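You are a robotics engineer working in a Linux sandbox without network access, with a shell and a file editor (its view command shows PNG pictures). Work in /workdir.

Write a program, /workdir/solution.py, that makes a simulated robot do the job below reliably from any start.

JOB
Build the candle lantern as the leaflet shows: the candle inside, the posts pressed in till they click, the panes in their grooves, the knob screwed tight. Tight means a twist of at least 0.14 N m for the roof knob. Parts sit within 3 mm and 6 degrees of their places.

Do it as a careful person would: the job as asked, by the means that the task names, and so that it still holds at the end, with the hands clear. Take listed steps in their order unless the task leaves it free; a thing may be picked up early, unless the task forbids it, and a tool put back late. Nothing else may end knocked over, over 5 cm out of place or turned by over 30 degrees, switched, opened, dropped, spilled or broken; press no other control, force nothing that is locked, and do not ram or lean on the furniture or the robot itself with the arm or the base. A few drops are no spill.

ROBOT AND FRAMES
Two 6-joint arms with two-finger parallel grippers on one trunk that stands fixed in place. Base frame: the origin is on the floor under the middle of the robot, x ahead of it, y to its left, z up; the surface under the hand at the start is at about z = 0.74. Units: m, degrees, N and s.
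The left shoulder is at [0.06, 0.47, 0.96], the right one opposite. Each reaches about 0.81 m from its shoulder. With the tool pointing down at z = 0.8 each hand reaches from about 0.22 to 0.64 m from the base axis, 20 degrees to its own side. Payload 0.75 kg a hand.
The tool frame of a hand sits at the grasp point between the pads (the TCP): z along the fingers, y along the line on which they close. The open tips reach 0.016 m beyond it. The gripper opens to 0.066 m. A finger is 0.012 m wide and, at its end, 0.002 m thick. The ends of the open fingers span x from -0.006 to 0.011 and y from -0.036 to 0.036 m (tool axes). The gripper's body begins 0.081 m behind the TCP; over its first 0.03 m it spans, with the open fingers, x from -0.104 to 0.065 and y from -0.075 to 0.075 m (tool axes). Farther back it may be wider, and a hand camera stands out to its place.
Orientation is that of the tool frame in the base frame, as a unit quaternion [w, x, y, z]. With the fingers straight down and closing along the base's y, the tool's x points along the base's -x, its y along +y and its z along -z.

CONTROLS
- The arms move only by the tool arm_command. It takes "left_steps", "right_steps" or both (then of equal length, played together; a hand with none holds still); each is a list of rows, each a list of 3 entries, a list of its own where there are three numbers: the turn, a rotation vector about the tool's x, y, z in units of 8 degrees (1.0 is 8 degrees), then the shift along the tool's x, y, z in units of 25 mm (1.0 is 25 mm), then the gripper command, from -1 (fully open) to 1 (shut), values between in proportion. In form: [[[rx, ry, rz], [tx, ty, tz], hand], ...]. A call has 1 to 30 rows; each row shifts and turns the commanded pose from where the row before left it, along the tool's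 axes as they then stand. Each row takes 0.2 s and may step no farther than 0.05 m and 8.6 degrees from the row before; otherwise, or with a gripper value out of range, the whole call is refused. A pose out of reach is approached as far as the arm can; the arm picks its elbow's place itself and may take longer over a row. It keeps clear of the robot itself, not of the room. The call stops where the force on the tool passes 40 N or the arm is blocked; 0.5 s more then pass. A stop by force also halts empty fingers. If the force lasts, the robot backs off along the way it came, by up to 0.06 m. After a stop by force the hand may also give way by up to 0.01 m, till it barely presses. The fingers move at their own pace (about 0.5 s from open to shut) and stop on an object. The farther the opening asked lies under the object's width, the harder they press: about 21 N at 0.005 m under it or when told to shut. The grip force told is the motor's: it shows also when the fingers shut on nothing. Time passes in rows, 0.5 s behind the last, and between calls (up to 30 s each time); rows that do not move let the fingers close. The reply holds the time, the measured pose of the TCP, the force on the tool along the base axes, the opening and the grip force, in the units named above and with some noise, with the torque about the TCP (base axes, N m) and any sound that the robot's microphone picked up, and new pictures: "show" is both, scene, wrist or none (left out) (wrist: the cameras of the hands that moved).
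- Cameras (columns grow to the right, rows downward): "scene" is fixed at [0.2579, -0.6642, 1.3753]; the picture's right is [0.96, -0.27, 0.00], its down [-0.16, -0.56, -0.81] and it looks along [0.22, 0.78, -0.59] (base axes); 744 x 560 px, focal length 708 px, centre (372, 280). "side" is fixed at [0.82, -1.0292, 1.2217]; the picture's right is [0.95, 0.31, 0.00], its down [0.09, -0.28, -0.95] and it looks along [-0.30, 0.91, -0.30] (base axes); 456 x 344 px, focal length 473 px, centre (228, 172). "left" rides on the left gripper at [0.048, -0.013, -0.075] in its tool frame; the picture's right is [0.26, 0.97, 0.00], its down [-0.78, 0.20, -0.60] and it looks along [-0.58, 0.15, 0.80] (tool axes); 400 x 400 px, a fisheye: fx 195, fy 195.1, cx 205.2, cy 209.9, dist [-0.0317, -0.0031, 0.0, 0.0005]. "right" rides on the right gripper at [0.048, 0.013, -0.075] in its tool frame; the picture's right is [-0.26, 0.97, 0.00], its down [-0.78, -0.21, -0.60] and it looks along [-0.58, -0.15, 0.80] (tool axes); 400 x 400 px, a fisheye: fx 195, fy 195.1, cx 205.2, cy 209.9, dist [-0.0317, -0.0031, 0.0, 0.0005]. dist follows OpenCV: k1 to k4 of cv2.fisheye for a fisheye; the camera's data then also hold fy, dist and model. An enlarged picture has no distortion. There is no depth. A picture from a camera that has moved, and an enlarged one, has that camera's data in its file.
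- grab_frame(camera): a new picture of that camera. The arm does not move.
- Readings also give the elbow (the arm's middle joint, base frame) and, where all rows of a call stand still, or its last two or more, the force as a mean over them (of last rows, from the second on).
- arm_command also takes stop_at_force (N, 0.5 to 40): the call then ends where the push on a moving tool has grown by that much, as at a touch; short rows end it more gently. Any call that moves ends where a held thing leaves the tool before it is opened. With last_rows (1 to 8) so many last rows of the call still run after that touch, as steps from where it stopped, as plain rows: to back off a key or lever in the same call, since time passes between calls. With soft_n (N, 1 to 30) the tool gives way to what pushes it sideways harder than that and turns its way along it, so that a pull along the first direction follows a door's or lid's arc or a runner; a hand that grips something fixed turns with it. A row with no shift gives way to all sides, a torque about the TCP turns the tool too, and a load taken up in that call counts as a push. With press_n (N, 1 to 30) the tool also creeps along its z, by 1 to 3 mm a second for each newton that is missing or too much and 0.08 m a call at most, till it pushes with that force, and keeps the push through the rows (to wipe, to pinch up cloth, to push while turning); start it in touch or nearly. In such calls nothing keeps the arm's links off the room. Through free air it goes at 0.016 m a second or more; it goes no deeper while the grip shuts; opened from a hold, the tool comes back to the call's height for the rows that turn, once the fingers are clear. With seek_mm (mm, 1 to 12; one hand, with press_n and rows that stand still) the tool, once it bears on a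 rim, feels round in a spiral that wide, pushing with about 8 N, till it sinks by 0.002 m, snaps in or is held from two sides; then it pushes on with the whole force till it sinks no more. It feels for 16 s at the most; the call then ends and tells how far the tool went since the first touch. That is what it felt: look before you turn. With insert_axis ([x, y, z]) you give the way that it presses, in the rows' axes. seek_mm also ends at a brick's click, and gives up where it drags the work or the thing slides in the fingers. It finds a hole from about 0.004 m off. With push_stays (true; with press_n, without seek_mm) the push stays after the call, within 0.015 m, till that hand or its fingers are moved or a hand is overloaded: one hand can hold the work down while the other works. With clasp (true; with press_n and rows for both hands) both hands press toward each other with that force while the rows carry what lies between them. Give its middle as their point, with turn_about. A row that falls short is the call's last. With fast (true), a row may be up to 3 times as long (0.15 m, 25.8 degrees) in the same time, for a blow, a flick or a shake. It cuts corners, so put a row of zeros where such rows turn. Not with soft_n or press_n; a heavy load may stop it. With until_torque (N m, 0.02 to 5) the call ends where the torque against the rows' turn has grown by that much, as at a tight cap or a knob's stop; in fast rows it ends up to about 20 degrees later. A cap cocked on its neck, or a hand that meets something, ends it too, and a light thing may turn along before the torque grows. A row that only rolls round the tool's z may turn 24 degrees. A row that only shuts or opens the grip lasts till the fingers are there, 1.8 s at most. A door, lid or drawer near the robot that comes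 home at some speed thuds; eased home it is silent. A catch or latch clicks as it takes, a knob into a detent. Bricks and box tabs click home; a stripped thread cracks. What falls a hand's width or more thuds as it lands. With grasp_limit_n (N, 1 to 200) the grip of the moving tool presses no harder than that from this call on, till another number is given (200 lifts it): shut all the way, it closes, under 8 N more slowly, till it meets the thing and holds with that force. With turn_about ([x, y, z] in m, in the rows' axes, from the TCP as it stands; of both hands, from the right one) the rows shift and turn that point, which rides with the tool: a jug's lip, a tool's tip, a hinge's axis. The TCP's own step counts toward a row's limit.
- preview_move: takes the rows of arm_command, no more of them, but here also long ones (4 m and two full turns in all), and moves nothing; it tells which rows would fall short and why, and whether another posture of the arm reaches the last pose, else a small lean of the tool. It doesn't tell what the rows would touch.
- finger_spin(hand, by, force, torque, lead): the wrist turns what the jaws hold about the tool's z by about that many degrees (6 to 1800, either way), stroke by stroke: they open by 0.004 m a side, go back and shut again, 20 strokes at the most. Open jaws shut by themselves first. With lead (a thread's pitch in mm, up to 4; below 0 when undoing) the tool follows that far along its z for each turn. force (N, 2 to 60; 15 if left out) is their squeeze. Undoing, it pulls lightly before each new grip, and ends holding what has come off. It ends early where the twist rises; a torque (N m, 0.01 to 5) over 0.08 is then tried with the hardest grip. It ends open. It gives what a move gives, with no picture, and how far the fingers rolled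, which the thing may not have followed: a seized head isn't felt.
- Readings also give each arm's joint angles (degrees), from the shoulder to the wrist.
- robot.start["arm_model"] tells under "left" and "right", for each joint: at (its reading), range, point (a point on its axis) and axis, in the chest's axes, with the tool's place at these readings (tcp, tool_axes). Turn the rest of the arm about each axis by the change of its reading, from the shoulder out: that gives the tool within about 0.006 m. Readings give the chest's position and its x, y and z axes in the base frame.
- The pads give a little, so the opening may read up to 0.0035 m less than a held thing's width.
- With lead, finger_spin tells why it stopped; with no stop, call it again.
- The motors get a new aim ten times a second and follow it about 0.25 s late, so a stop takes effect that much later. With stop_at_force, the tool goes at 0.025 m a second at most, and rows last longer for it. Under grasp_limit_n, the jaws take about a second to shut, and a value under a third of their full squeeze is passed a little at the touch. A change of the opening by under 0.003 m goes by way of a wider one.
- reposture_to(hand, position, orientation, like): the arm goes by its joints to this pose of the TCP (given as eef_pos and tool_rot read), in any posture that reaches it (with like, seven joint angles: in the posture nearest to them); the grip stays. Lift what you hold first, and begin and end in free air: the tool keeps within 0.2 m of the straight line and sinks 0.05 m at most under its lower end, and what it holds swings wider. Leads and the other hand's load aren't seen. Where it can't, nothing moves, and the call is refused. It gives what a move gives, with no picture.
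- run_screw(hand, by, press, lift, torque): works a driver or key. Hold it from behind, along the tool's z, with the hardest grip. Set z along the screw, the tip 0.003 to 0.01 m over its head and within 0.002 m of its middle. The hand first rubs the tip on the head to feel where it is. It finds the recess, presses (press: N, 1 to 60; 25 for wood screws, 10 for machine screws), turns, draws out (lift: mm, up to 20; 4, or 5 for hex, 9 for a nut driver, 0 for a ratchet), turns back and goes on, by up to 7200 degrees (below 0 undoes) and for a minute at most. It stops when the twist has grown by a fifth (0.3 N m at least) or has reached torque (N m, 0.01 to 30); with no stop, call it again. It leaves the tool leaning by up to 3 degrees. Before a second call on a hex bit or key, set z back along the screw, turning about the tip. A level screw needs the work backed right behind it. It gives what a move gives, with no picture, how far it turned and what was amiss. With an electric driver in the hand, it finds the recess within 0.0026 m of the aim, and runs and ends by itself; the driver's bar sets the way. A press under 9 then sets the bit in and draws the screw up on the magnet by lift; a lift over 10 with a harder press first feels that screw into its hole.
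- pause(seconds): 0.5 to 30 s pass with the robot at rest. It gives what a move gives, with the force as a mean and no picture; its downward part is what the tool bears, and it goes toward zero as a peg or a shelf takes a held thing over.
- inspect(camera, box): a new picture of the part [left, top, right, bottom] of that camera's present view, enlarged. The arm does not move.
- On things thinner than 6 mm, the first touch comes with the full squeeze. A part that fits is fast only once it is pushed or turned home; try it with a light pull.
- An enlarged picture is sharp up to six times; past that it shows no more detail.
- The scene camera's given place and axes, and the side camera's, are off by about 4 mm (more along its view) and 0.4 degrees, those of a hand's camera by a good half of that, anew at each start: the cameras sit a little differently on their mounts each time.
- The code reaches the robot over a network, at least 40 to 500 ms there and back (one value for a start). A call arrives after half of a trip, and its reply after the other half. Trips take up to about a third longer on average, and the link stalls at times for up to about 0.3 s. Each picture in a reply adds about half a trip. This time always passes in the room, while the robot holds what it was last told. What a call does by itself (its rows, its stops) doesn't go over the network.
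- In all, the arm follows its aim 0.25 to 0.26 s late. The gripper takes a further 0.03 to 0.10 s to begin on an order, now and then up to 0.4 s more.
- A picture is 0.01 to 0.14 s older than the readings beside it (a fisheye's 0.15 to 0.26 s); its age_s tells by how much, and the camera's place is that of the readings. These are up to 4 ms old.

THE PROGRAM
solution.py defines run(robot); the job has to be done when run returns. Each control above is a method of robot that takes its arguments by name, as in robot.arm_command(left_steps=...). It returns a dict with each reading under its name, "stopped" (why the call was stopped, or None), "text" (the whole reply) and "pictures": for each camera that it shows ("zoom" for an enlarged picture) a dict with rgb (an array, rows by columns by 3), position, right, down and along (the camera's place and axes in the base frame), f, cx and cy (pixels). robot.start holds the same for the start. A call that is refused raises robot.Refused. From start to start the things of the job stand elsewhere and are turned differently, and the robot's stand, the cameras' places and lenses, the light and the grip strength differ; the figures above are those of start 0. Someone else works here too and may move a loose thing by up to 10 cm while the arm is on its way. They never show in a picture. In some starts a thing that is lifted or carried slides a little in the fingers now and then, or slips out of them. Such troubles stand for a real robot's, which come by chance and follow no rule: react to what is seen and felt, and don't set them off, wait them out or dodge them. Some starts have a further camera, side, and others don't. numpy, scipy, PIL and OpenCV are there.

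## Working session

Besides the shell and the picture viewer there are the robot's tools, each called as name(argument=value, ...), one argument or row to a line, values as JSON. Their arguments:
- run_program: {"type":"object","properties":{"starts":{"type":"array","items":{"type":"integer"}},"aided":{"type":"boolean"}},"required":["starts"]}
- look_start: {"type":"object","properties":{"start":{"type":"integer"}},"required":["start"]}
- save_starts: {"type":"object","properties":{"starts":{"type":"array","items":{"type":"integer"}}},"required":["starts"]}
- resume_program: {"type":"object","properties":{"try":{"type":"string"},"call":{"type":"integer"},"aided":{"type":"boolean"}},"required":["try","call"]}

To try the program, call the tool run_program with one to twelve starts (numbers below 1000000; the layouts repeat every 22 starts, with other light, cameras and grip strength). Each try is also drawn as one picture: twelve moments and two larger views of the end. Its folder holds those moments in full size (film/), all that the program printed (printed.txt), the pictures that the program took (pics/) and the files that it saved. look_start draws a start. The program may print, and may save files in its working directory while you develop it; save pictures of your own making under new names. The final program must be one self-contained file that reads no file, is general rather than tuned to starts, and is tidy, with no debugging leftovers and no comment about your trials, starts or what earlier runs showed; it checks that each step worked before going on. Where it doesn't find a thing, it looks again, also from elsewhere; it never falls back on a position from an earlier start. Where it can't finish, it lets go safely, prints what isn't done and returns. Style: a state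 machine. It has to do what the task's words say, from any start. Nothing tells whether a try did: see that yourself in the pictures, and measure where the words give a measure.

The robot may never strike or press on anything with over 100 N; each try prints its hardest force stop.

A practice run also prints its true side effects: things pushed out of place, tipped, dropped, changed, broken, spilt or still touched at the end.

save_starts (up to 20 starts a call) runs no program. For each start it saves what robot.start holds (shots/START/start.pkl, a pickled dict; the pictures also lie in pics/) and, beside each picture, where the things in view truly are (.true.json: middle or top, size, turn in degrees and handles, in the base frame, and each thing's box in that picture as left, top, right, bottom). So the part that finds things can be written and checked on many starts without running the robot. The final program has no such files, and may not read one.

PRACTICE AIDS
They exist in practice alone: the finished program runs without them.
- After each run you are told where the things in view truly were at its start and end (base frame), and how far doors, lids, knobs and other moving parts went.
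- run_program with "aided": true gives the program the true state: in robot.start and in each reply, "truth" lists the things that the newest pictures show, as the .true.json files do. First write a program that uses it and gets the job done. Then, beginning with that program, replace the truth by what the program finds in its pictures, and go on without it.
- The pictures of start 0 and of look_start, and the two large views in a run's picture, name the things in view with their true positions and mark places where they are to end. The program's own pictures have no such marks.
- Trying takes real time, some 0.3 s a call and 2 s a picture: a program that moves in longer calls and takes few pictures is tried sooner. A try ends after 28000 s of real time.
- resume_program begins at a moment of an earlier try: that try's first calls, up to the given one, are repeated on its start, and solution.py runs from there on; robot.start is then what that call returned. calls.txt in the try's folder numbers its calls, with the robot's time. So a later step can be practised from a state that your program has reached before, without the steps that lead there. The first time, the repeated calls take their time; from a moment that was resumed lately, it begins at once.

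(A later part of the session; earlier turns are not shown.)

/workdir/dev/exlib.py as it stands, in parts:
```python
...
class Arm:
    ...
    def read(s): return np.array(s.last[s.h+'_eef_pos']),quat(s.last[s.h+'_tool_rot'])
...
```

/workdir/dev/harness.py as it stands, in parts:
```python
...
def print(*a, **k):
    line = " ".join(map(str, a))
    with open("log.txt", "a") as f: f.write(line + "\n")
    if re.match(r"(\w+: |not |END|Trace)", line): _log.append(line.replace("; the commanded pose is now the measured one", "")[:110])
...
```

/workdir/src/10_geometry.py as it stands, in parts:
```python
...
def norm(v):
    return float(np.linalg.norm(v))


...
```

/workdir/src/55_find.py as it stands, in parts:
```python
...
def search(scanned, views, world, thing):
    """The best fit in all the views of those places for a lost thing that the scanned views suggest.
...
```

```bash
cd /workdir && grep -nE "^(==|  plan|  drag|[a-z_]+: |   #|END)" runs/043_start108/log.txt | cut -c1-260 | tail -48; echo; grep -nE "^(  drag|[a-z_]+: |   #|END)" runs/043_start109/log.txt | cut -c1-260 | head -30
```

```text
224:== state 241 decide t=581.9 cpu=144
226:  plan post seat 0.98 left [316.7 141.3 834.0] yaw 0.0 lean [0. 0.] -> [291.4 -29.6 838.0] yaw 0.0 lean [0. 0.]
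248:   #264 arm_command: heard: snap
253:== state 268 decide t=628.5 cpu=145
255:  plan post seat 0.99 left [377.9 199.6 834.0] yaw 0.0 lean [0. 0.] -> [386.6 51.1 838.0] yaw 0.0 lean [0. 0.]
277:   #289 arm_command: heard: snap
282:== state 293 decide t=673.0 cpu=146
284:  plan post seat 0.99 left [374.6 139.5 834.0] yaw 0.0 lean [0. 0.] -> [297.8 58.8 838.0] yaw 0.0 lean [0. 0.]
305:   #315 arm_command: heard: snap
310:== state 319 decide t=717.6 cpu=146
312:  plan pane seat 0.43 left [487.0 188.4 820.0] yaw -82.2 lean [ 1.3 -9.9] -> [336.2 -32.4 838.0] yaw -4.6 lean [ 9.9 -0.8]
343:== state 350 decide t=773.3 cpu=147
345:  plan pane seat 0.65 left [526.7 194.0 820.0] yaw -82.2 lean [ 1.3 -9.9] -> [382.2 5.9 838.0] yaw -94.7 lean [-0.8 -9.9]
379:== state 384 decide t=831.3 cpu=149
381:  plan pane seat 0.73 left [565.5 198.9 820.0] yaw 0.0 lean [0. 0.] -> [294.6 12.8 838.0] yaw -93.6 lean [0. 0.]
420:== state 420 decide t=889.4 cpu=151
422:  plan pane seat 0.46 left [603.9 205.4 820.0] yaw -82.5 lean [ 1.3 -9.9] -> [343.7 55.2 838.0] yaw -4.7 lean [ 9.9 -0.8]
453:== state 452 decide t=946.5 cpu=152
455:  plan frame seat 1.0 right [377.8 -151.1 758.5] yaw 0.0 lean [0. 0.] -> [294.6 14.8 884.5] yaw -97.1 lean [0. 0.]
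482:== state 479 decide t=997.7 cpu=152
486:  plan roof seat 0.82 right [578.9 -164.4 793.5] yaw 41.3 lean [14.7 12.9] -> [338.1 7.9 924.5] yaw 85.4 lean [ 1.6 19.5]
506:== state 505 decide t=1042.8 cpu=153
508:  plan knob table 0.15 right [605.1 -11.1 761.3] yaw 57.3 lean [23.7 36.9] -> [527.7 -174.4 761.3] yaw 77.3 lean [ 9.6 42.8]
523:== state 523 decide t=1076.1 cpu=154
525:  plan knob seat 0.46 right [532.3 -165.8 762.5] yaw 0.0 lean [0. 0.] -> [338.3 10.7 948.5] yaw 0.0 lean [0. 0.]
556:retry: knob 1
570:align: the knob does not come to rest over its place
571:== state 565 recover t=1146.4 cpu=155
578:audit: the roof is out of its seat
585:align: the base is not where it was
586:== state 581 recover t=1212.5 cpu=181
593:align: the base is not where it was
594:== state 597 recover t=1255.8 cpu=182
602:   #614 arm_command: right hand out of reach, approached as far as the arm can: row 8 (row 8: joint 2 at its end (1 is at the shoulder); short by 0.006 m and 2.0 degrees)
603:   #615 arm_command: right hand out of reach, approached as far as the arm can: row 1 (row 1: joint 2 at its end (1 is at the shoulder); short by 0.01 m and 2.0 degrees) | stopped in row 2 (right hand): the force on the tool passed its limit at 41 N (the r
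604:align: the right arm stopped in row 2 (right hand): the force on the tool passed its limit at 41 N (the readings are from after the stop); the commanded pose is now the measured one
605:== state 615 recover t=1297.5 cpu=183
610:   #629 arm_command: stopped in row 13 (right hand): the force on the tool passed its limit at 40 N (the readings are from after the stop); the commanded pose is now the measured one
611:carry: the right arm stopped in row 13 (right hand): the force on the tool passed its limit at 40 N (the readings are from after the stop); the commanded pose is now the measured one
612:== state 629 recover t=1333.8 cpu=183
617:   #643 arm_command: stopped in row 16 (right hand): the force on the tool passed its limit at 40 N (the readings are from after the stop); the commanded pose is now the measured one
618:carry: the right arm stopped in row 16 (right hand): the force on the tool passed its limit at 40 N (the readings are from after the stop); the commanded pose is now the measured one
619:== state 643 recover t=1370.3 cpu=184
624:   #657 arm_command: stopped in row 16 (right hand): the force on the tool passed its limit at 40 N (the readings are from after the stop); the commanded pose is now the measured one
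625:carry: the right arm stopped in row 16 (right hand): the force on the tool passed its limit at 40 N (the readings are from after the stop); the commanded pose is now the measured one
627:   #659 arm_command: right hand out of reach, approached as far as the arm can: row 2 (row 2: joint 2 at its end (1 is at the shoulder); short by 0.008 m and 1.0 degrees) | stopped in row 3 (right hand): the force on the tool passed its limit at 40 N (the 
628:give_up: the right arm stopped in row 3 (right hand): the force on the tool passed its limit at 40 N (the readings are from after the stop); the commanded pose is now the measured one
632:END filled 11 calls 664 t 1422.7 cpu 184

113:  drag base [-258.4118  134.1734   15.    ] merit 0.39 right [-5.3 44.9 37.3] yaw 0.0 lean [36.8  0. ]
141:   #150 arm_command: stopped in row 4 (right hand): the arm was blocked; the commanded pose is now the measured one
142:drag: the right arm stopped in row 4 (right hand): the arm was blocked; the commanded pose is now the measured one
154:  drag base [-84.0437  94.1322   0.    ] merit 0.81 right [-0.5 44.9 37.9] yaw 0.0 lean [19.6  0. ]
165:  dragged, off [ 82.1067 -85.1721  -3.4911]
166:drag: the base did not follow
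178:  drag base [-82.8645  84.8244  15.    ] merit 0.81 right [-0.5 44.9 37.9] yaw 0.0 lean [19.6  0. ]
188:   #222 arm_command: stopped in row 4 (right hand): the arm was blocked; the commanded pose is now the measured one
189:drag: the right arm stopped in row 4 (right hand): the arm was blocked; the commanded pose is now the measured one
201:  drag base [-67.779  86.9    15.   ] merit 0.81 right [-0.5 44.9 37.9] yaw 0.0 lean [19.6  0. ]
210:   #255 arm_command: stopped in row 3 (right hand): the force on the tool passed its limit at 40 N (the readings are from after the stop); the commanded pose is now the measured one
211:drag: the right arm stopped in row 3 (right hand): the force on the tool passed its limit at 40 N (the readings are from after the stop); the commanded pose is now the measured one
274:retry: candle 1
312:retry: post 1
335:   #378 arm_command: heard: snap
366:   #408 arm_command: heard: snap
394:   #435 arm_command: heard: snap
400:decide: no way found to go on with the post
409:decide: no way found to go on with the post
418:decide: no way found to go on with the post
427:decide: no way found to go on with the post
436:decide: no way found to go on with the post
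445:decide: no way found to go on with the post
454:decide: no way found to go on with the post
459:END filled 5 calls 564 t 1193.0 cpu 163
```

View /workdir/runs/043_start108/film.png

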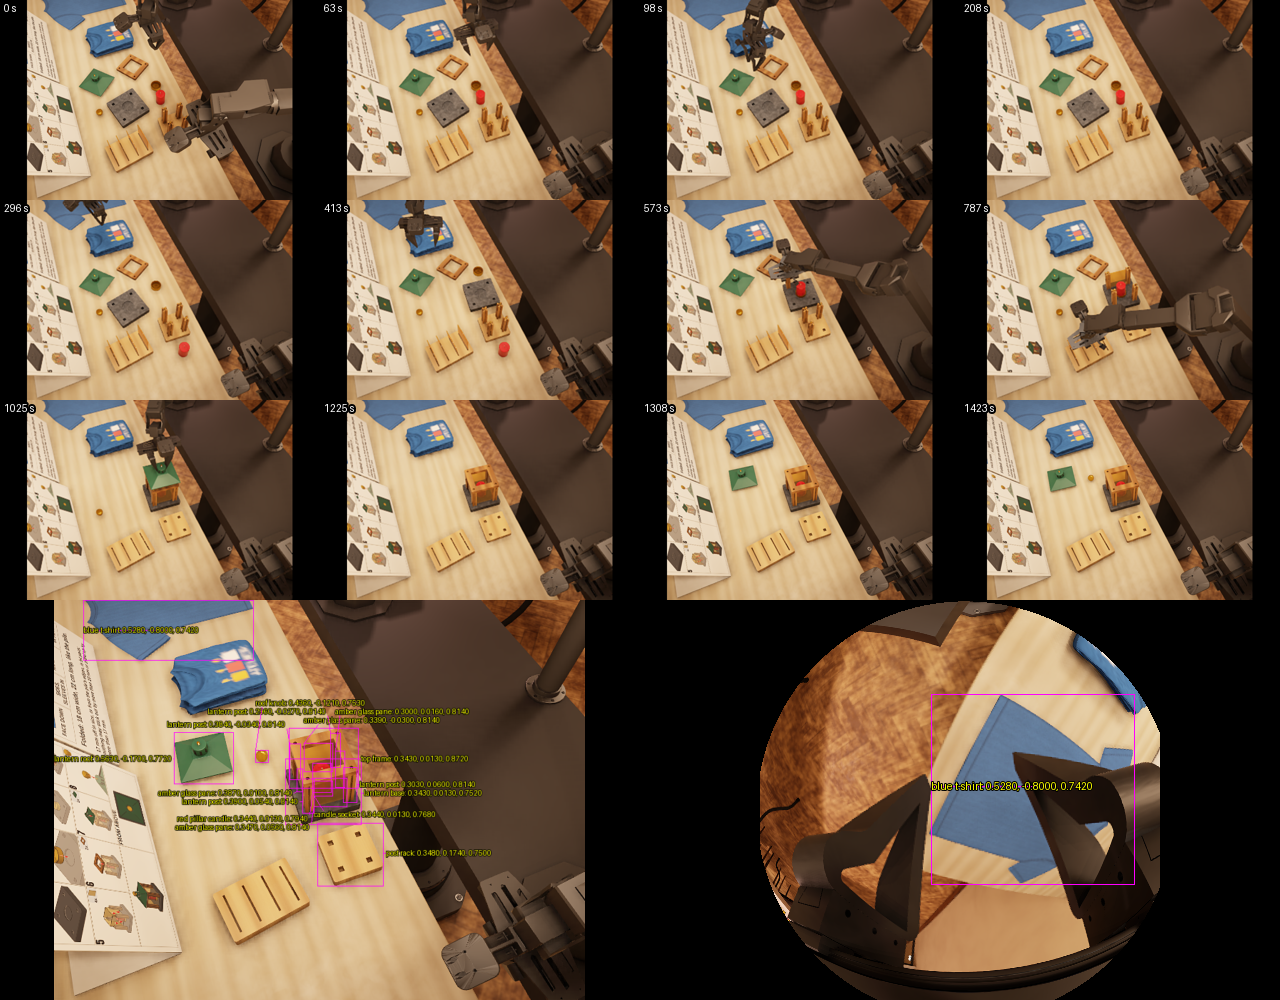

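```bash
cd /workdir && cat src/70_work.py
```

```text
# ---------------------------------------------------------------- handling

FIRM_HOLD = np.r_[1.5 * MM, 0.8 * MM, 0.8 * MM, 0.3 * DEG, 0.5 * DEG, 0.3 * DEG]
LOOSE_HOLD = np.r_[3 * MM, 0.8 * MM, 3 * MM, 0.3 * DEG, 4 * DEG, 0.3 * DEG]
SLIDES = np.array([(along, across) for along in np.arange(-8, 29, 1.5) for across in np.arange(-8, 8.1, 1.0)]) * MM
WORK_AREA = np.array([(x, y, z) for x in (0.24, 0.72) for y in (-0.3, 0.36) for z in (TABLE, TABLE + 0.11)])
# Where each hand may wait: x, y and heading.
RESTS = {"left": ((0.28, 0.48, 0), (0.45, 0.48, 0)), "right": ((0.25, -0.70, -50), (0.11, -0.76, -80), (0.50, -0.55, 0))}
# Where the left hand looks from: x, y, z, heading, pitch and roll. The right hand mirrors it.
SURVEY = ((0.40, 0.22, 0.99, 0, 25, 0), (0.50, 0.16, 0.97, -35, 15, 0), (0.36, 0.10, 1.00, 40, 30, 0),
          (0.47, 0.02, 0.98, 5, 35, 0), (0.33, 0.03, 0.98, -30, 15, 0), (0.54, 0.24, 1.00, 30, 5, 0),
          (0.42, 0.14, 1.02, -55, 25, 0), (0.50, 0.08, 0.93, 0, 25, 145), (0.50, 0.08, 0.93, 0, 25, -145))


def top_of(thing):
    return apply(thing.T, thing.shape.corners)[:, 2].max() + (0.009 if thing.kind in ("post", "roof") else 0)


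def rest_pose(arm, eye):
    """The place to wait in which the arm hides the least of the table from that eye."""
    def hidden(T):
        tiles = np.array([(x, y, TABLE) for x, y in TILES])
        return np.any([shape.hides(apply(inv(where), tiles), apply(inv(where), eye))
                       for shape, where in arm.solids(arm.joints(T))], axis=0).sum() // 4
    return min((pose((x, y, 1.0), pointing(heading * DEG)) for x, y, heading in RESTS[arm.name]), key=hidden)


def slid_fit(views, shape, grasped, tool, others):
    """The best fit of a held part among all the ways in which it may have slid down and swung between the pads.

    The roof is held by its round chimney, so it may also have spun.
    """
    group, spins = [(shape, grasped)], np.arange(-12, 13, 4) * DEG if shape is SHAPES["roof"] else np.zeros(1)
    down = unit(-tool[2, :3] * (1, 0, 1))
    shifts = SLIDES @ np.array([down, np.cross((0, 1, 0), down)])
    starts = []
    for band in np.arange(-28, 29, 4):
        poses = tool @ np.array([pose(R=rot_y((band + tip) * DEG)) for tip in (-4 / 3, 0, 4 / 3)]).repeat(len(shifts), 0)
        poses[:, :3, 3] += np.tile(shifts, (3, 1)) @ tool[:3, :3].T
        outlines = [Outline(view, group, tool @ pose(down * 0.008, rot_y(band * DEG)), others) for view in views]
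        for spin in (spun(grasped, angle) @ inv(grasped) for angle in spins):
            scores = mean_scores(outlines, poses @ spin, 2)
            starts.append((scores.max(), poses[scores.argmax()] @ spin))
    starts.sort(key=lambda start: -start[0])
    return max((refine(views, group, T, LOOSE_HOLD, others, play=adjoint(grasped)[:, 5] * spins.max() / 4)
                for _, T in starts[:6]), key=lambda fit: fit.match)


class Worker:
    """The two arms, the room's camera and the picture of the table that they share."""

    def __init__(self, robot):
        self.robot = robot
        self.arms = [Arm(robot, "left"), Arm(robot, "right")]
        self.scene = Watcher(robot, "scene", self.arms)
        self.rests = {arm: rest_pose(arm, View(robot.start["pictures"]["scene"]).T[:3, 3]) for arm in self.arms}
        self.world = World()
        self.troubles = 0

    def other(self, arm):
        return self.arms[arm is self.arms[0]]

    def park(self, arm):
        if apart(arm.tool, self.rests[arm]) > 0.05:
            arm.follow(plan_path(self.world, arm, self.rests[arm], 0.04))

    def travel(self, arm, goal):
        self.park(self.other(arm))
        arm.follow(plan_path(self.world, arm, goal, 0.025 if arm.held else 0.04))

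    def rise(self, arm, height, pace=0.01):
        arm.glide(within_reach(arm, lifted(arm.tool, height)), pace, free=False)

    def scene_view(self):
        return self.scene.zoom(self.scene.look(), WORK_AREA)

    def overview(self):
        """The work area as the room's camera sees it, with both arms out of the way."""
        for arm in self.arms:
            self.park(arm)
        return self.scene_view()

    def survey_views(self, arm, stations=SURVEY):
        views = []
        for x, y, z, heading, pitch, roll in stations:
            point = (x, y * arm.side, z)
            T = pose(point, pointing(arm.heading_to(point) + heading * DEG * arm.side, pitch * DEG))
            T = within_reach(arm, spun(T, roll * DEG))
            while clearance(arm.hand_solids(T, arm.asked), self.world.solids()) < 0.04:
                T = within_reach(arm, lifted(T, 0.02))
            self.travel(arm, T)
            views.append(arm.look())
        return views

    def look_round(self):
        """Views by the room's camera and by each empty hand; after each further trouble from other stations."""
        views, first = [self.overview()], 1 + 3 * max(0, self.troubles - 1)
        dev_snap(self, views[0])  #D
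        for arm in self.arms:
            views += [] if arm.held else self.survey_views(arm, [SURVEY[(first + k) % 7] for k in range(3)])
        return views

    def review(self, scanned, views):
        """Checks each thing on the table against the views, and searches the scanned ones for those that are lost."""
        world = self.world
        for thing in world.roots():
            group, others = world.group(thing)
            fit = refine(views, group, thing.T, ON_TABLE, others)
            print("  review", thing.kind, round(fit.match, 2), fit.count, fmt(gap(thing.T, fit.T)))  #D
            if fit.match > PRESENT:
                thing.put(on_table(place_of(fit.T)))
            elif fit.count > 20:
                thing.lose()
        for thing in world.lost():
            find(scanned, views, world, thing)

    def map_table(self, fixed, moving):
        """Finds the flaws of the arms and cameras from the things, and more things from the mended views."""
        world, views = self.world, fixed + moving
        for _ in range(3):
            for view in moving:
                aim_view(view, world)
            for thing, supports in calibrate(views, world).items():
                if thing.kind not in FOLDS or np.median(supports or [0]) < 0.65:
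                    thing.lose((None, thing.T))
            missing = [thing for thing in world.lost() if thing.kind in FOLDS]
            self.review(fixed + moving[2::3], views)
            if all(thing.lost for thing in missing):
                break
        supports = calibrate(views, world, reaches=(3, 2))
        print("  supports", {t.kind: round(float(np.median(s)), 2) for t, s in supports.items() if s})  #D
        return views

    def check_neighbours(self, view, thing):
        """Makes sure that the things which the view shows large still stand where they did."""
        for other in self.world.roots():
            if other is not thing.root and other.shape.radius > 0.1 * norm(other.T[:3, 3] - view.T[:3, 3]):
                group, others = self.world.group(other)
                fit = refine([view], group, other.T, ON_TABLE, others)
                if fit.count: print("  other", other.kind, round(fit.match, 2), fit.count)  #D
                if fit.count > 40 and fit.match < 0.25:
                    raise Trouble(f"the {other.kind} is not where it was")

    def track(self, views, thing, without=None):
        """Brings the place of a thing on the table, with all that rides on it, up to date."""
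        root = thing.root
        group, others = self.world.group(root, without)
        fit = refine(views, group, root.T, ON_TABLE, others)
        for _ in range(2):
            if fit.support < 0.6 or fit.match < PRESENT:
                start, _ = sweep(views, group, fit.T, 0.02, 0.001, np.arange(-9, 10, 3) * DEG, others)
                fit = max(fit, refine(views, group, start, ON_TABLE, others), key=lambda f: f.match)
        print("  track", root.kind, round(fit.support, 2), round(fit.match, 2), fit.count, fmt(gap(root.T, fit.T)))  #D
        if fit.support < 0.45 or fit.match < PRESENT or fit.count < 15:
            raise Trouble(f"the {root.kind} is not where it was")
        root.put(on_table(place_of(fit.T)))

    def check_grip(self, arm):
        if not GRIPS[arm.held.kind].holds(arm.opening):
            raise Trouble(f"the {arm.held.kind} has left the fingers")

    def check_hold(self, arm, views):
        """Brings the held part's place in the fingers up to date; it may have slid or tipped between the pads."""
        self.check_grip(arm)
        thing = arm.held
        others, spin = self.world.solids([thing]), adjoint(arm.grasped)[:, 5] * 2 * DEG * (thing.kind == "roof")
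        fit = refine(views, [(thing.shape, arm.grasped)], arm.tool, FIRM_HOLD, others, (8, 6, 4, 2.5, 2), spin)
        print("  hold", round(fit.support, 2), round(fit.match, 2), fit.count, fmt(gap(arm.tool, fit.T)), round(arm.opening * 1000, 1))  #D
        if fit.support < 0.8:
            slid = slid_fit(views, thing.shape, arm.grasped, arm.tool, others)
            print("   slid?", round(slid.support, 2), round(slid.match, 2), fmt(gap(arm.tool, slid.T)))  #D
            if slid.support > max(0.6, fit.support + 0.08) and slid.match > fit.match:
                fit, arm.grasped = slid, inv(arm.tool) @ slid.T @ arm.grasped
                thing.put(arm.tool @ arm.grasped, arm)
                return fit
        thing.put(fit.T @ arm.grasped, arm)
        return fit

    def pinch(self, carry):
        """Goes over the part, looks where it is, comes down and shuts the fingers on it."""
        thing, arm, grip = carry.thing, carry.arm, carry.grip
        height = max(0.04, top_of(thing) + 0.035 - (thing.T @ carry.grasp)[2, 3])
        arm.asked = grip.opening
        self.travel(arm, within_reach(arm, lifted(thing.T @ carry.grasp, height)))
        view = arm.look()
        self.track([view], thing)
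        if not self.troubles:
            self.check_neighbours(view, thing)
        arm.settle(within_reach(arm, lifted(thing.T @ carry.grasp, height - 0.012)), 2 * MM, 3 * MM, tries=2)
        miss = arm.settle(thing.T @ carry.grasp, 0.8 * MM, 1.5 * MM, tries=3)
        if norm(miss) > 6 * MM:
            raise Trouble(f"the hand does not get to the {thing.kind}")
        if thing.kind == "base":
            arm.glide(thing.T @ carry.grasp, free=False, push=-grip.push * UP)
            miss = gap(thing.T @ carry.grasp, arm.tool)[:3]  #D
        arm.grip(0.0, grasp_limit_n=200)
        print("  pinch", thing.kind, "miss", (miss * 1000).round(1), "opening %.1f" % (arm.opening * 1000))  #D
        if not grip.holds(arm.opening):
            raise Trouble(f"the fingers missed the {thing.kind}")

    def take(self, carry):
        thing, arm = carry.thing, carry.arm
        self.pinch(carry)
        off = gap(arm.tool, thing.T @ carry.grasp) * (1, 0, 1, 0, 1, thing.kind == "roof")
        arm.held, arm.grasped = thing, nudged(np.eye(4), off) @ inv(carry.grasp)
        thing.put(arm.tool @ arm.grasped, arm)

    def back_off(self, arm):
        """Takes a hand up from whatever it touches. It keeps a part that it still holds."""
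        if arm.held and not GRIPS[arm.held.kind].holds(arm.opening):
            arm.held.lose()
            arm.held = None
        if apart(arm.tool, self.rests[arm]) > 0.05:
            arm.friction = Friction()
            arm.relax()
            if not arm.held:
                arm.grip(max(arm.asked, arm.opening + 0.012))
            self.rise(arm, 0.05)

    def withdraw(self, carry):
        """Opens the fingers and draws them up clear of the part."""
        arm = carry.arm
        arm.relax()
        arm.grip(carry.grip.opening)
        arm.held = None
        self.rise(arm, max(0.03, top_of(carry.thing) + 0.045 - arm.tool[2, 3]))
```

```bash
cd /workdir && sed -n 484,632p runs/043_start108/log.txt | cut -c1-250; ls runs/043_start108/pics | tail -75 | tr '\n' ' '
```

```text
  track base 0.91 0.56 948 [-0.06  0.12  0.22] [-0.1   0.    0.08]
-- fetch #481 t=1000.8
  plan roof seat 0.82 right [578.9 -164.4 793.5] yaw 41.3 lean [14.7 12.9] -> [338.1 7.9 924.5] yaw 85.4 lean [ 1.6 19.5]
  track roof 0.92 0.68 312 [-0.05  0.21  0.03] [-0.03  0.01 -0.02]
    settle 2 [ 0.9 -0.4  0.6] [ 30. -30.  56.   5.  42. -17.] [ 0.1   0.91 -0.28  0.22  0.16  0.28] [-2.6 -1.7 -0.3]
    settle 3 [-0.2  0.   0.3] [ 30. -30.  56.   6.  42. -17.] [ 0.09  0.94 -0.32  0.26  0.19  0.27] [2.8 1.9 0. ]
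  pinch roof miss [-0.2  0.   0.3] opening 32.6
  hold 0.94 0.73 202 [-0.22  0.09 -0.2 ] [ 0.09  0.   -0.04] 32.6
-- carry #490 t=1016.9
-- align #491 t=1023.1
  hold 0.88 0.7 202 [-0.07  0.47 -0.45] [ 0.03 -0.08 -0.05] 32.6
    settle 2 [ 0.8  1.6 -1.3] [ 57. -49.  61.  10.  58. -34.] [-0.05  1.04 -0.24 -0.22  0.22  0.16] [-5.3 -7.6 -3.9]
    settle 3 [-0.7 -0.5 -0.1] [ 57. -49.  61.  10.  58. -34.] [-0.05  1.06 -0.29 -0.25  0.19  0.18] [ 3.4  3.8 -0.3]
  hold 0.88 0.69 202 [ 0.04  0.44 -0.34] [-0.02 -0.11 -0.09] 32.6
    settle 2 [-0.6  0.5  0.3] [ 57. -49.  62.  10.  57. -34.] [-0.06  1.08 -0.24 -0.33  0.2   0.28] [-1.6 -1.6 -2.3]
    settle 3 [-0.2  0.2  0.1] [ 57. -49.  62.  10.  57. -34.] [-0.05  1.08 -0.24 -0.36  0.21  0.35] [-0.3  1.4 -1. ]
  aligned 0.05 [-0.19  0.21  0.08] off [-0.2  -0.21 12.92] [-0.06  0.11 -0.26]
-- insert #499 t=1033.1
  lower 0.0 push None: [0.2  0.38 0.27] [0.15 0.02 0.1 ] [ 0.7  1.8 -1.3] 32.6
  lower 0.0 push 7: [ 0.14 -0.01 -0.2 ] [-0.07 -0.32 -0.52] [3.4 4.3 1.5] 32.6
-- release #501 t=1037.8
  seated 0.97 313 [-0.29  0.24 -0.13] [-0.15  0.25 -0.47] match 0.66
== state 505 decide t=1042.8 cpu=153
-- fetch #505 t=1042.8
  plan knob table 0.15 right [605.1 -11.1 761.3] yaw 57.3 lean [23.7 36.9] -> [527.7 -174.4 761.3] yaw 77.3 lean [ 9.6 42.8]
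  track knob 0.89 0.59 110 [0.99 1.43 0.01] [-0. -0.  0.]
  other pane rack 0.64 64
    settle 2 [ 0.6 -0.7  1.7] [ 37. -11.  38.  46.  20. -60.] [-0.09  1.17 -0.71 -0.56  0.36  1.  ] [-1.5 -2.1  1.4]
    settle 3 [ 0.6 -1.7  0.6] [ 37. -11.  38.  47.  20. -61.] [-0.03  1.25 -0.8  -0.57  0.33  0.92] [ 8.5  4.8 -3.5]
  pinch knob miss [ 0.6 -1.7  0.6] opening 26.0
  hold 0.87 0.57 84 [-0.45  0.35 -0.3 ] [-0.01 -0.27  0.01] 26.0
-- carry #514 t=1059.9
-- align #515 t=1064.7
  hold 0.89 0.54 82 [-0.39  0.13 -0.25] [-0.03 -0.2   0.03] 25.8
    settle 2 [ 0.3 -0.2 -0.3] [  20.  -32.   81.   79.   39. -124.] [ 0.05  1.06 -0.09  0.28  0.21  0.12] [-0.8 -0.8 -1.3]
-- insert #518 t=1068.6
  lower 0.0 push 4: [ 2.   -1.3   0.03] [-0.26 -0.33 -0.1 ] [-5.5 -2.4  8.4] 25.8
-- release #519 t=1071.1
  track knob 0.93 0.62 110 [ 2.1  -1.97 -0.02] [-0. -0. -0.]
== state 523 decide t=1076.1 cpu=154
-- fetch #523 t=1076.1
  plan knob seat 0.46 right [532.3 -165.8 762.5] yaw 0.0 lean [0. 0.] -> [338.3 10.7 948.5] yaw 0.0 lean [0. 0.]
  track knob 0.87 0.72 105 [-0.05  0.16 -0.03] [-0.   -0.   -0.04]
    settle 2 [1.1 0.  3.4] [ 34. -24.  44.  -0.  68.  -6.] [ 0.1   1.42 -0.54  0.24  0.22  0.16] [-0.6 -0.9 -2. ]
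  pinch knob miss [ 0.2 -0.2 -1.1] opening 26.1
  hold 0.94 0.56 92 [ 0.53 -0.03  0.35] [ 0.   -0.12 -0.  ] 26.1
-- carry #531 t=1091.1
-- align #533 t=1101.1
  track base 0.93 0.69 255 [ 0.11  0.01 -0.14] [-0.01  0.01 -0.47]
  hold 0.89 0.59 92 [-0.38  0.88 -0.09] [ 0.   -0.16  0.  ] 26.1
    settle 2 [-0.7 -0.5  6. ] [  61.  -31.   24.   -0.   95. -150.] [-0.11  1.6  -0.46 -0.08  0.06  0.18] [ 6.6 11.2 -0.8]
    settle 3 [-0.8  0.1 -3.7] [  61.  -32.   23.   -1.   96. -150.] [-0.12  1.46 -0.54 -0.12  0.09  0.16] [ -7.7 -12.2  -6.6]
  track base 0.56 0.39 215 [2.97 5.44 0.06] [-0.    0.   -0.09]
  hold 0.93 0.59 91 [-1.57  1.06 -0.63] [-0.02 -0.12  0.  ] 26.1
    settle 2 [-0.9 -0.9  1.7] [  61.  -28.   16.   -1.   99. -149.] [-0.14  1.31 -0.67 -0.15  0.2   0.14] [ 9.4 15.3  6.2]
    settle 3 [ 0.9 -0.1 -0.7] [  61.  -28.   17.   -0.   99. -150.] [-0.14  1.27 -0.66 -0.07  0.24  0.11] [ -7.5 -13.4  -6.4]
    settle 4 [-0.6 -0.1 -0.3] [  61.  -27.   15.   -0.   99. -150.] [-0.14  1.31 -0.76 -0.09  0.3   0.1 ] [ -5.  -11.2  -5. ]
    settle 5 [-0.6 -0.3 -2.9] [  61.  -28.   16.   -0.   99. -149.] [-0.15  1.19 -0.86 -0.12  0.31  0.1 ] [ -5.7 -11.4  -4.5]
    settle 6 [-0.2  0.2  0.9] [  61.  -28.   17.   -0.   98. -149.] [-0.15  1.22 -0.82 -0.15  0.28  0.09] [ -8.8 -15.   -6.9]
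  aligned 7.33 [-0.2   0.18  0.86] off [ 0.    0.27 14.14] [ 0.08 -0.01 -0.01]
  track base 0.63 0.44 196 [ 1.82  3.26 -0.01] [-0.01  0.   -0.76]
  hold 0.91 0.57 91 [-0.51  0.54 -0.36] [-0.01 -0.19  0.  ] 26.1
    settle 2 [-0.4 -0.5  1.9] [  61.  -26.   13.   -0.  100. -149.] [-0.15  1.53 -0.88 -0.12  0.23  0.09] [ 7.7 13.3  4.7]
    settle 3 [-0.2  0.3 -0.1] [  61.  -27.   14.   -0.  100. -149.] [-0.16  1.5  -0.85 -0.15  0.21  0.06] [ -6.9 -11.1  -6.7]
  aligned 2.58 [-0.22  0.27 -0.14] off [ 0.05  0.34 15.14] [0.04 0.09 0.07]
  track base 0.65 0.43 202 [ 1.28  2.51 -0.05] [ 0.    0.   -0.72]
  hold 0.95 0.58 93 [-0.86  0.69 -0.47] [-0.02 -0.17  0.  ] 26.4
    settle 2 [ 0.6  0.4 -0.8] [  61.  -23.    7.   -0.  104. -148.] [-0.09  1.15 -1.   -0.09  0.34  0.12] [-5.3 -9.3 -3.3]
    settle 3 [0.  0.2 0.6] [  61.  -22.    6.   -0.  104. -148.] [-0.08  1.19 -1.   -0.12  0.38  0.13] [-4.7 -7.6 -2.5]
  aligned 3.19 [0.05 0.16 0.59] off [ 0.15  0.07 14.41] [ 0.14 -0.2  -0.01]
-- insert #552 t=1127.2
  lower 6.0 push 4: [-0.08  0.05 11.35] [-0.04  0.59 -0.05] [ -8.4 -15.2  -6. ] 25.7
retry: knob 1
-- align #554 t=1131.4
  track base 0.61 0.56 185 [ 0.52 -0.39  0.67] [ 0.05 -0.01 -2.27]
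  hold 0.86 0.58 88 [1.1  0.53 1.33] [-0.02 -0.04  0.  ] 25.6
    settle 2 [ 0.3 -0.1 -5.8] [  61.  -23.    4.   -0.  105. -146.] [-0.02  1.13 -1.11 -0.13  0.38  0.17] [1.  2.5 0.6]
    settle 3 [ 0.4 -0.6  3. ] [  61.  -23.    7.   -0.  104. -146.] [ 0.    1.35 -1.08 -0.06  0.34  0.19] [ 2.6  6.2 -0.4]
  track base 0.62 0.44 204 [0.05 3.74 0.1 ] [ 0.01 -0.   -2.52]
  hold 0.9 0.57 90 [-1.57  0.79 -1.02] [ 0.   -0.08  0.  ] 25.6
    settle 2 [1.7 4.1 2.7] [  61.  -22.    5.   -1.  104. -143.] [-0.01  1.23 -0.7  -0.13  0.31  0.06] [3.4 6.8 4.8]
    settle 3 [-0.2  2.3 -0.4] [  60.  -21.    4.   -0.  105. -143.] [-0.07  1.12 -0.71 -0.22  0.25 -0.  ] [-2.2 -3.6 -2.3]
    settle 4 [-0.4  0.2  4.2] [  61.  -20.    2.   -0.  105. -143.] [-0.11  1.38 -0.7  -0.21 -0.15  0.17] [ 1.9  3.6 -0.5]
    settle 5 [1.8 2.3 5.7] [  61.  -20.    1.   -0.  106. -143.] [-0.09  1.66 -0.56 -0.19 -0.15  0.14] [ 2.1  2.3 -2.8]
    settle 6 [ 2.   3.6 -4.4] [  61.  -22.    5.   -0.  105. -143.] [-0.1   1.25 -0.44 -0.17  0.02  0.15] [-3.9 -7.1 -2.7]
  aligned 5.83 [ 2.01  3.64 -4.41] off [ 3.93  1.37 19.41] [-0.12  0.14 -0.05]
align: the knob does not come to rest over its place
== state 565 recover t=1146.4 cpu=155
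  review base 0.29 2248 [-1.03 -3.18 -0.17] [ 0.02 -0.03 -1.36]
  review post rack 0.65 286 [-0.02  0.63 -0.09] [-0.    0.02 -0.25]
  review pane rack 0.62 834 [ 1.02  2.92 -0.14] [-0.02  0.    0.18]
  search base 0.58/0.41 [338.4 10.5 740.0] yaw 85.4 lean [0. 0.]
  find base [(0.58, None)]
  seek roof 0.39 714 [ 2.59  0.41 -6.19] [-4.22 -2.05 -0.7 ]
audit: the roof is out of its seat
  search roof 0.34/0.29 [404.2 -350.6 740.1] yaw 77.9 lean [-0. -0.]
  seek roof 0.39 714 [ 2.59  0.41 -6.19] [-4.22 -2.05 -0.7 ]
  find roof [(0.34, None), (0.39, 'base')]
-- carry #577 t=1172.9
-- align #580 t=1212.5
  track base 0.48 0.29 260 [  2.45 -22.14   0.07] [-0.   -0.02 -9.61]
align: the base is not where it was
== state 581 recover t=1212.5 cpu=181
  review base 0.51 2418 [ 0.28  0.47 -0.13] [-0.02 -0.01 -0.51]
  review post rack 0.68 316 [-0.08 -0.06 -0.03] [-0.    0.    0.05]
  review pane rack 0.66 660 [0.11 0.01 0.12] [ 0.    0.   -0.04]
-- carry #593 t=1241.3
-- align #596 t=1255.8
  track base 0.47 0.29 241 [  3.7  -19.94  -0.05] [ 0.01  0.01 -9.32]
align: the base is not where it was
== state 597 recover t=1255.8 cpu=182
  review base 0.48 3407 [ 0.13 -0.33  0.04] [-0.03  0.    0.22]
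  review post rack 0.63 367 [-0.04  0.06 -0.09] [-0.01  0.01 -0.06]
  review pane rack 0.62 1053 [-0.09  0.05 -0.15] [-0.02 -0.01  0.05]
-- carry #609 t=1280.7
-- align #612 t=1293.6
  hold 0.56 0.33 85 [-1.53  0.99 -0.16] [-0.   -0.03  0.  ] 24.6
   slid? 0.66 0.6 [ 3.74  0.18 -6.28] [ -0.   -16.72  -0.  ]
   #614 arm_command: right hand out of reach, approached as far as the arm can: row 8 (row 8: joint 2 at its end (1 is at the shoulder); short by 0.006 m and 2.0 degrees)
   #615 arm_command: right hand out of reach, approached as far as the arm can: row 1 (row 1: joint 2 at its end (1 is at the shoulder); short by 0.01 m and 2.0 degrees) | stopped in row 2 (right hand): the force on the tool passed its limit at 41 N 
align: the right arm stopped in row 2 (right hand): the force on the tool passed its limit at 41 N (the readings are from after the stop); the commanded pose is now the measured one
== state 615 recover t=1297.5 cpu=183
  review base 0.53 1675 [ 0.05  0.17 -0.02] [-0.02  0.01 -0.09]
  review post rack 0.72 233 [ 0.05  0.01 -0.  ] [-0.    0.    0.04]
  review pane rack 0.66 601 [0.1  0.   0.14] [-0.01  0.    0.01]
-- carry #626 t=1322.2
   #629 arm_command: stopped in row 13 (right hand): the force on the tool passed its limit at 40 N (the readings are from after the stop); the commanded pose is now the measured one
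carry: the right arm stopped in row 13 (right hand): the force on the tool passed its limit at 40 N (the readings are from after the stop); the commanded pose is now the measured one
== state 629 recover t=1333.8 cpu=183
  review base 0.47 3744 [ 0.17 -0.43  0.2 ] [-0.01  0.    0.16]
  review post rack 0.64 371 [ 0.21  0.14 -0.01] [ 0.    0.01 -0.03]
  review pane rack 0.65 907 [ 0.1  -0.18  0.24] [-0.01 -0.01  0.01]
-- carry #640 t=1357.3
   #643 arm_command: stopped in row 16 (right hand): the force on the tool passed its limit at 40 N (the readings are from after the stop); the commanded pose is now the measured one
carry: the right arm stopped in row 16 (right hand): the force on the tool passed its limit at 40 N (the readings are from after the stop); the commanded pose is now the measured one
== state 643 recover t=1370.3 cpu=184
  review base 0.52 2082 [-0.05  0.46  0.03] [-0.03  0.05 -0.3 ]
  review post rack 0.66 269 [-0.39 -0.09 -0.04] [-0.    0.    0.09]
  review pane rack 0.66 648 [-0.35  0.24 -0.19] [-0.01  0.01 -0.02]
-- carry #654 t=1392.9
   #657 arm_command: stopped in row 16 (right hand): the force on the tool passed its limit at 40 N (the readings are from after the stop); the commanded pose is now the measured one
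carry: the right arm stopped in row 16 (right hand): the force on the tool passed its limit at 40 N (the readings are from after the stop); the commanded pose is now the measured one
-- give_up #657 t=1405.6
   #659 arm_command: right hand out of reach, approached as far as the arm can: row 2 (row 2: joint 2 at its end (1 is at the shoulder); short by 0.008 m and 1.0 degrees) | stopped in row 3 (right hand): the force on the tool passed its limit at 40 N
give_up: the right arm stopped in row 3 (right hand): the force on the tool passed its limit at 40 N (the readings are from after the stop); the commanded pose is now the measured one
-- clear #659 t=1409.4
-- report #664 t=1422.7
not done: roof, knob
END filled 11 calls 664 t 1422.7 cpu 184
585_right.png 592_right.json 592_right.png 596_right.json 596_right.png 602_right.json 602_right.png 606_right.json 606_right.png 618_scene.json 618_scene.png 619_zoom.json 619_zoom.png 621_left.json 621_left.png 623_left.json 623_left.png 625_left.json 625_left.png 629_right.json 629_right.png 635_scene.json 635_scene.png 636_zoom.json 636_zoom.png 638_left.json 638_left.png 640_left.json 640_left.png 642_left.json 642_left.png 646_right.json 646_right.png 651_scene.json 651_scene.png 652_zoom.json 652_zoom.png 654_left.json 654_left.png 656_left.json 656_left.png 658_left.json 658_left.png 662_right.json 662_right.png 668_scene.json 668_scene.png 669_zoom.json 669_zoom.png 671_left.json 671_left.png 673_left.json 673_left.png 675_left.json 675_left.png 682_scene.json 682_scene.png 683_zoom.json 683_zoom.png 685_left.json 685_left.png 687_left.json 687_left.png 689_left.json 689_left.png 696_scene.json 696_scene.png 697_zoom.json 697_zoom.png 699_left.json 699_left.png 701_left.json 701_left.png 703_left.json 703_left.png 
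```

```bash
cd /workdir && ls runs/043_start108/pics/*.png | sed 's/.*\///' | awk -F_ '$1>=520 && $1<=665' | tr '\n' ' '; cat > dev/sheet.py <<'EOF'
import sys,cv2,numpy as np
run=sys.argv[1]; out=sys.argv[2]; names=sys.argv[3:]
ims=[]
for n in names:
    im=cv2.imread(f'/workdir/runs/{run}/pics/{n}.png') if not n.startswith('v') else cv2.imread(f'/workdir/runs/{run}/{n}.jpg')
    h,w=im.shape[:2]; im=cv2.resize(im,(int(w*440/h),440)); 
    c=np.zeros((440,440,3),np.uint8); x=max(0,(im.shape[1]-440)//2); im=im[:,x:x+440]; c[:,:im.shape[1]]=im
    cv2.putText(c,n,(5,20),0,.7,(255,255,255),2); ims.append(c)
while len(ims)%3: ims.append(np.zeros_like(ims[0]))
cv2.imwrite(out,np.vstack([np.hstack(ims[i:i+3]) for i in range(0,len(ims),3)]))
EOF
```

```text
524_right.png 526_right.png 528_right.png 535_right.png 537_right.png 542_right.png 551_right.png 553_right.png 560_right.png 562_right.png 569_right.png 572_right.png 578_right.png 581_right.png 585_right.png 592_right.png 596_right.png 602_right.png 606_right.png 618_scene.png 619_zoom.png 621_left.png 623_left.png 625_left.png 629_right.png 635_scene.png 636_zoom.png 638_left.png 640_left.png 642_left.png 646_right.png 651_scene.png 652_zoom.png 654_left.png 656_left.png 658_left.png 662_right.png 
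```

```bash
cd /workdir && python3 dev/sheet.py 043_start108 tmp/s.jpg 569_right 572_right 578_right 585_right 592_right 596_right 606_right 619_zoom 629_right
```

```text
(no output)
```

View /workdir/tmp/s.jpg

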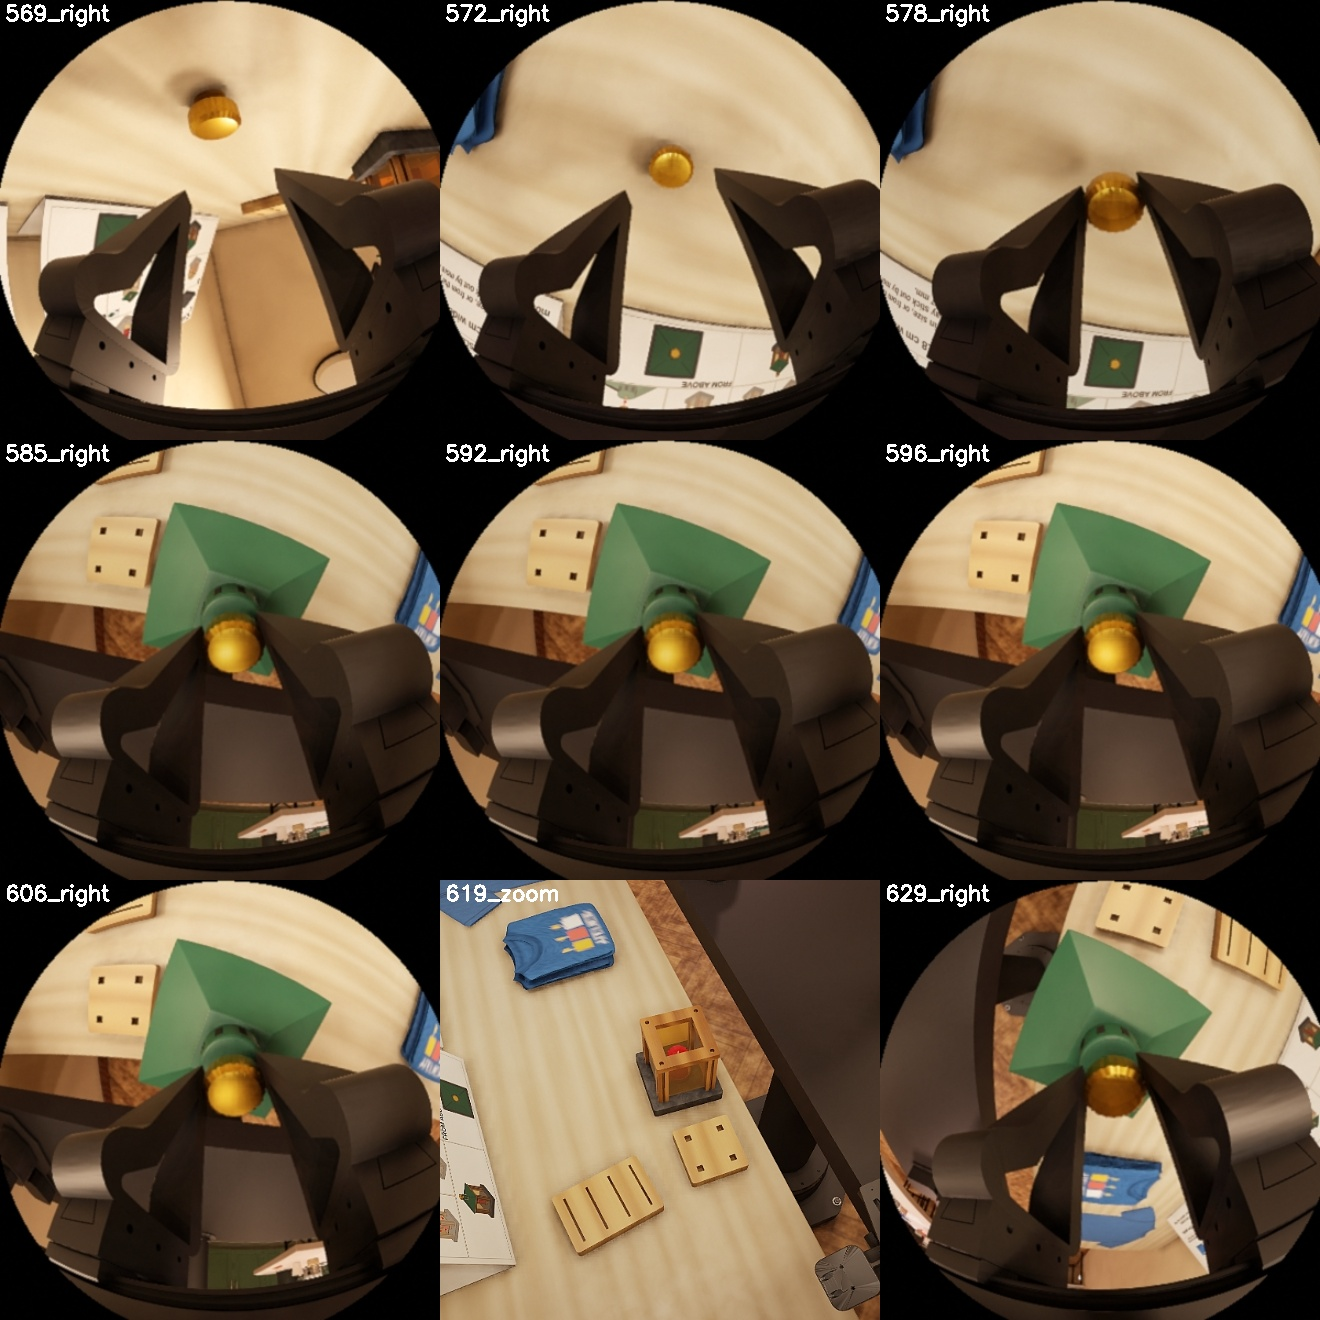

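```bash
cd /workdir && cat > dev/s4.py <<'EOF'
import glob,re,numpy as np
for f in sorted(glob.glob('runs/0[34]*/log.txt')):
    L=open(f).read().split('\n')
    for i,l in enumerate(L):
        m=re.match(r'  drag (base) \[(.*?)\] merit (\S+) (\w+) .*lean \[(.*)\]',l)
        if not m: continue
        d=np.array(m[2].split(),float); H=[]; end=''
        for k in L[i+1:i+60]:
            if k.startswith('    haul'):
                g=re.findall(r'\[(.*?)\]',k); H.append([np.array(x.split(),float) for x in g]+[float(re.search(r'\] (\S+) \[[^\[]*$',k)[1])])
            if k.startswith(('  dragged','drag:')): end=k; break
        if not H: print(f[5:-8],'no haul',end); continue
        print(f[5:-8],m[4],d.round(),'lean',m[5].split()[0],'n',len(H),'maxlag %.0f'%max(np.linalg.norm(h[0]) for h in H),'pull %.0f'%np.linalg.norm(H[len(H)*2//3][1]),'press',H[-1][3],'F',H[len(H)*2//3][2],end[:60])
EOF
python3 dev/s4.py; grep -h -A1 -B3 "lower 6.0 push 4" runs/0[34]*/log.txt | grep "lower 6.0" | awk '{print $0}' | sed 's/\[ */[/g' | awk '{print $5,$6,$7}' | tr '\n' ' '; grep -n "STUD\|stud\|def knob\|def roof" -A3 src/20_shapes.py | head -60
```

```text
[0.23 -0.05 5.86] [0.18 0.99 5.83] [-0.64 -0.31 5.52] [0.07 -0.86 6.37] [0.03 0.59 6.7 [-0.01 -0.51 6.09] [-0.29 0.41 6.25] [-0.19 -0.02 5.31] [0.03 -0.07 5.97] [0.35 -0.37 6.34] [-1.43 1.31 6.35] [0.4 0.27 5.87] [0.51 -0.21 5.98] [0.15 -0.45 5.48] [0.12 0.27 6.31] [-0.08 0.28 6.81] [0.98 0.25 6.59] [1.19 0.33 5.82] [0.3 0.08 6.57] [-0.42 -0.17 6.61] [0.66 -0.64 5.73] [0.7 0.33 5.98] [0.13 -0.15 5.92] [-0.48 0.11 6.13] [-0.28 -0.22 5.74] [-0.52 -1.31 7.03] [-0.52 -0.53 6.26] [0.19 0.78 6.53] [-0.24 -0.36 6.32] [-0.05 -0.14 6.27] [-0.21 -0.32 6.19] [-0.62 -0.42 5.88] [0.32 -0.05 5.81] [0.65 -0.21 5.66] [-0.09 0.23 6.56] [0.1 0.63 6.66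] [-0.08 0.05 11.35] [1.01 0.99 8.29] [0.67 -0.01 5.57] [0.59 -0.59 5.72] 119:STUD_TOP = 64.0
120-KNOB_TOP = 23.0
121-RACK_SPAN = 30.0
122-RACK_TOP = 20.0
--
205:def roof_shape():
206-    s = Shape(3.5)
207-    eaves, ridge = SPIGOT + 3.5, 33.5
208-    s.rectangle(58, 58, eaves, trim=3)
--
215:    s.flank(3, CHIMNEY_TOP + 1.5, STUD_TOP - 2)
216:    s.circle(2.4, STUD_TOP - 0.3, weight=0.4)
217-    s.hull([(h * sx, h * sy, z) for sx, sy in CORNERS for h, z in ((58, SPIGOT), (58, eaves), (19.7, ridge))])
218-    s.drum(17, ridge, CHIMNEY_TOP - 1)
219-    return s
--
222:def knob_shape():
223-    s = Shape(2.0)
224-    s.circle(13.3, 19.3)
225-    s.circle(11, 21.9, weight=0.5)Traceback (most recent call last):
  File "/workdir/dev/s4.py", line 10, in <module>
    g=re.findall(r'\[(.*?)\]',k); H.append([np.array(x.split(),float) for x in g]+[float(re.search(r'\] (\S+) \[[^\[]*$',k)[1])])
                                                                                         ~~~~~~~~~~~~~~~~~~~~~~~~~~~~~~~~~~^^^
TypeError: 'NoneType' object is not subscriptable
```

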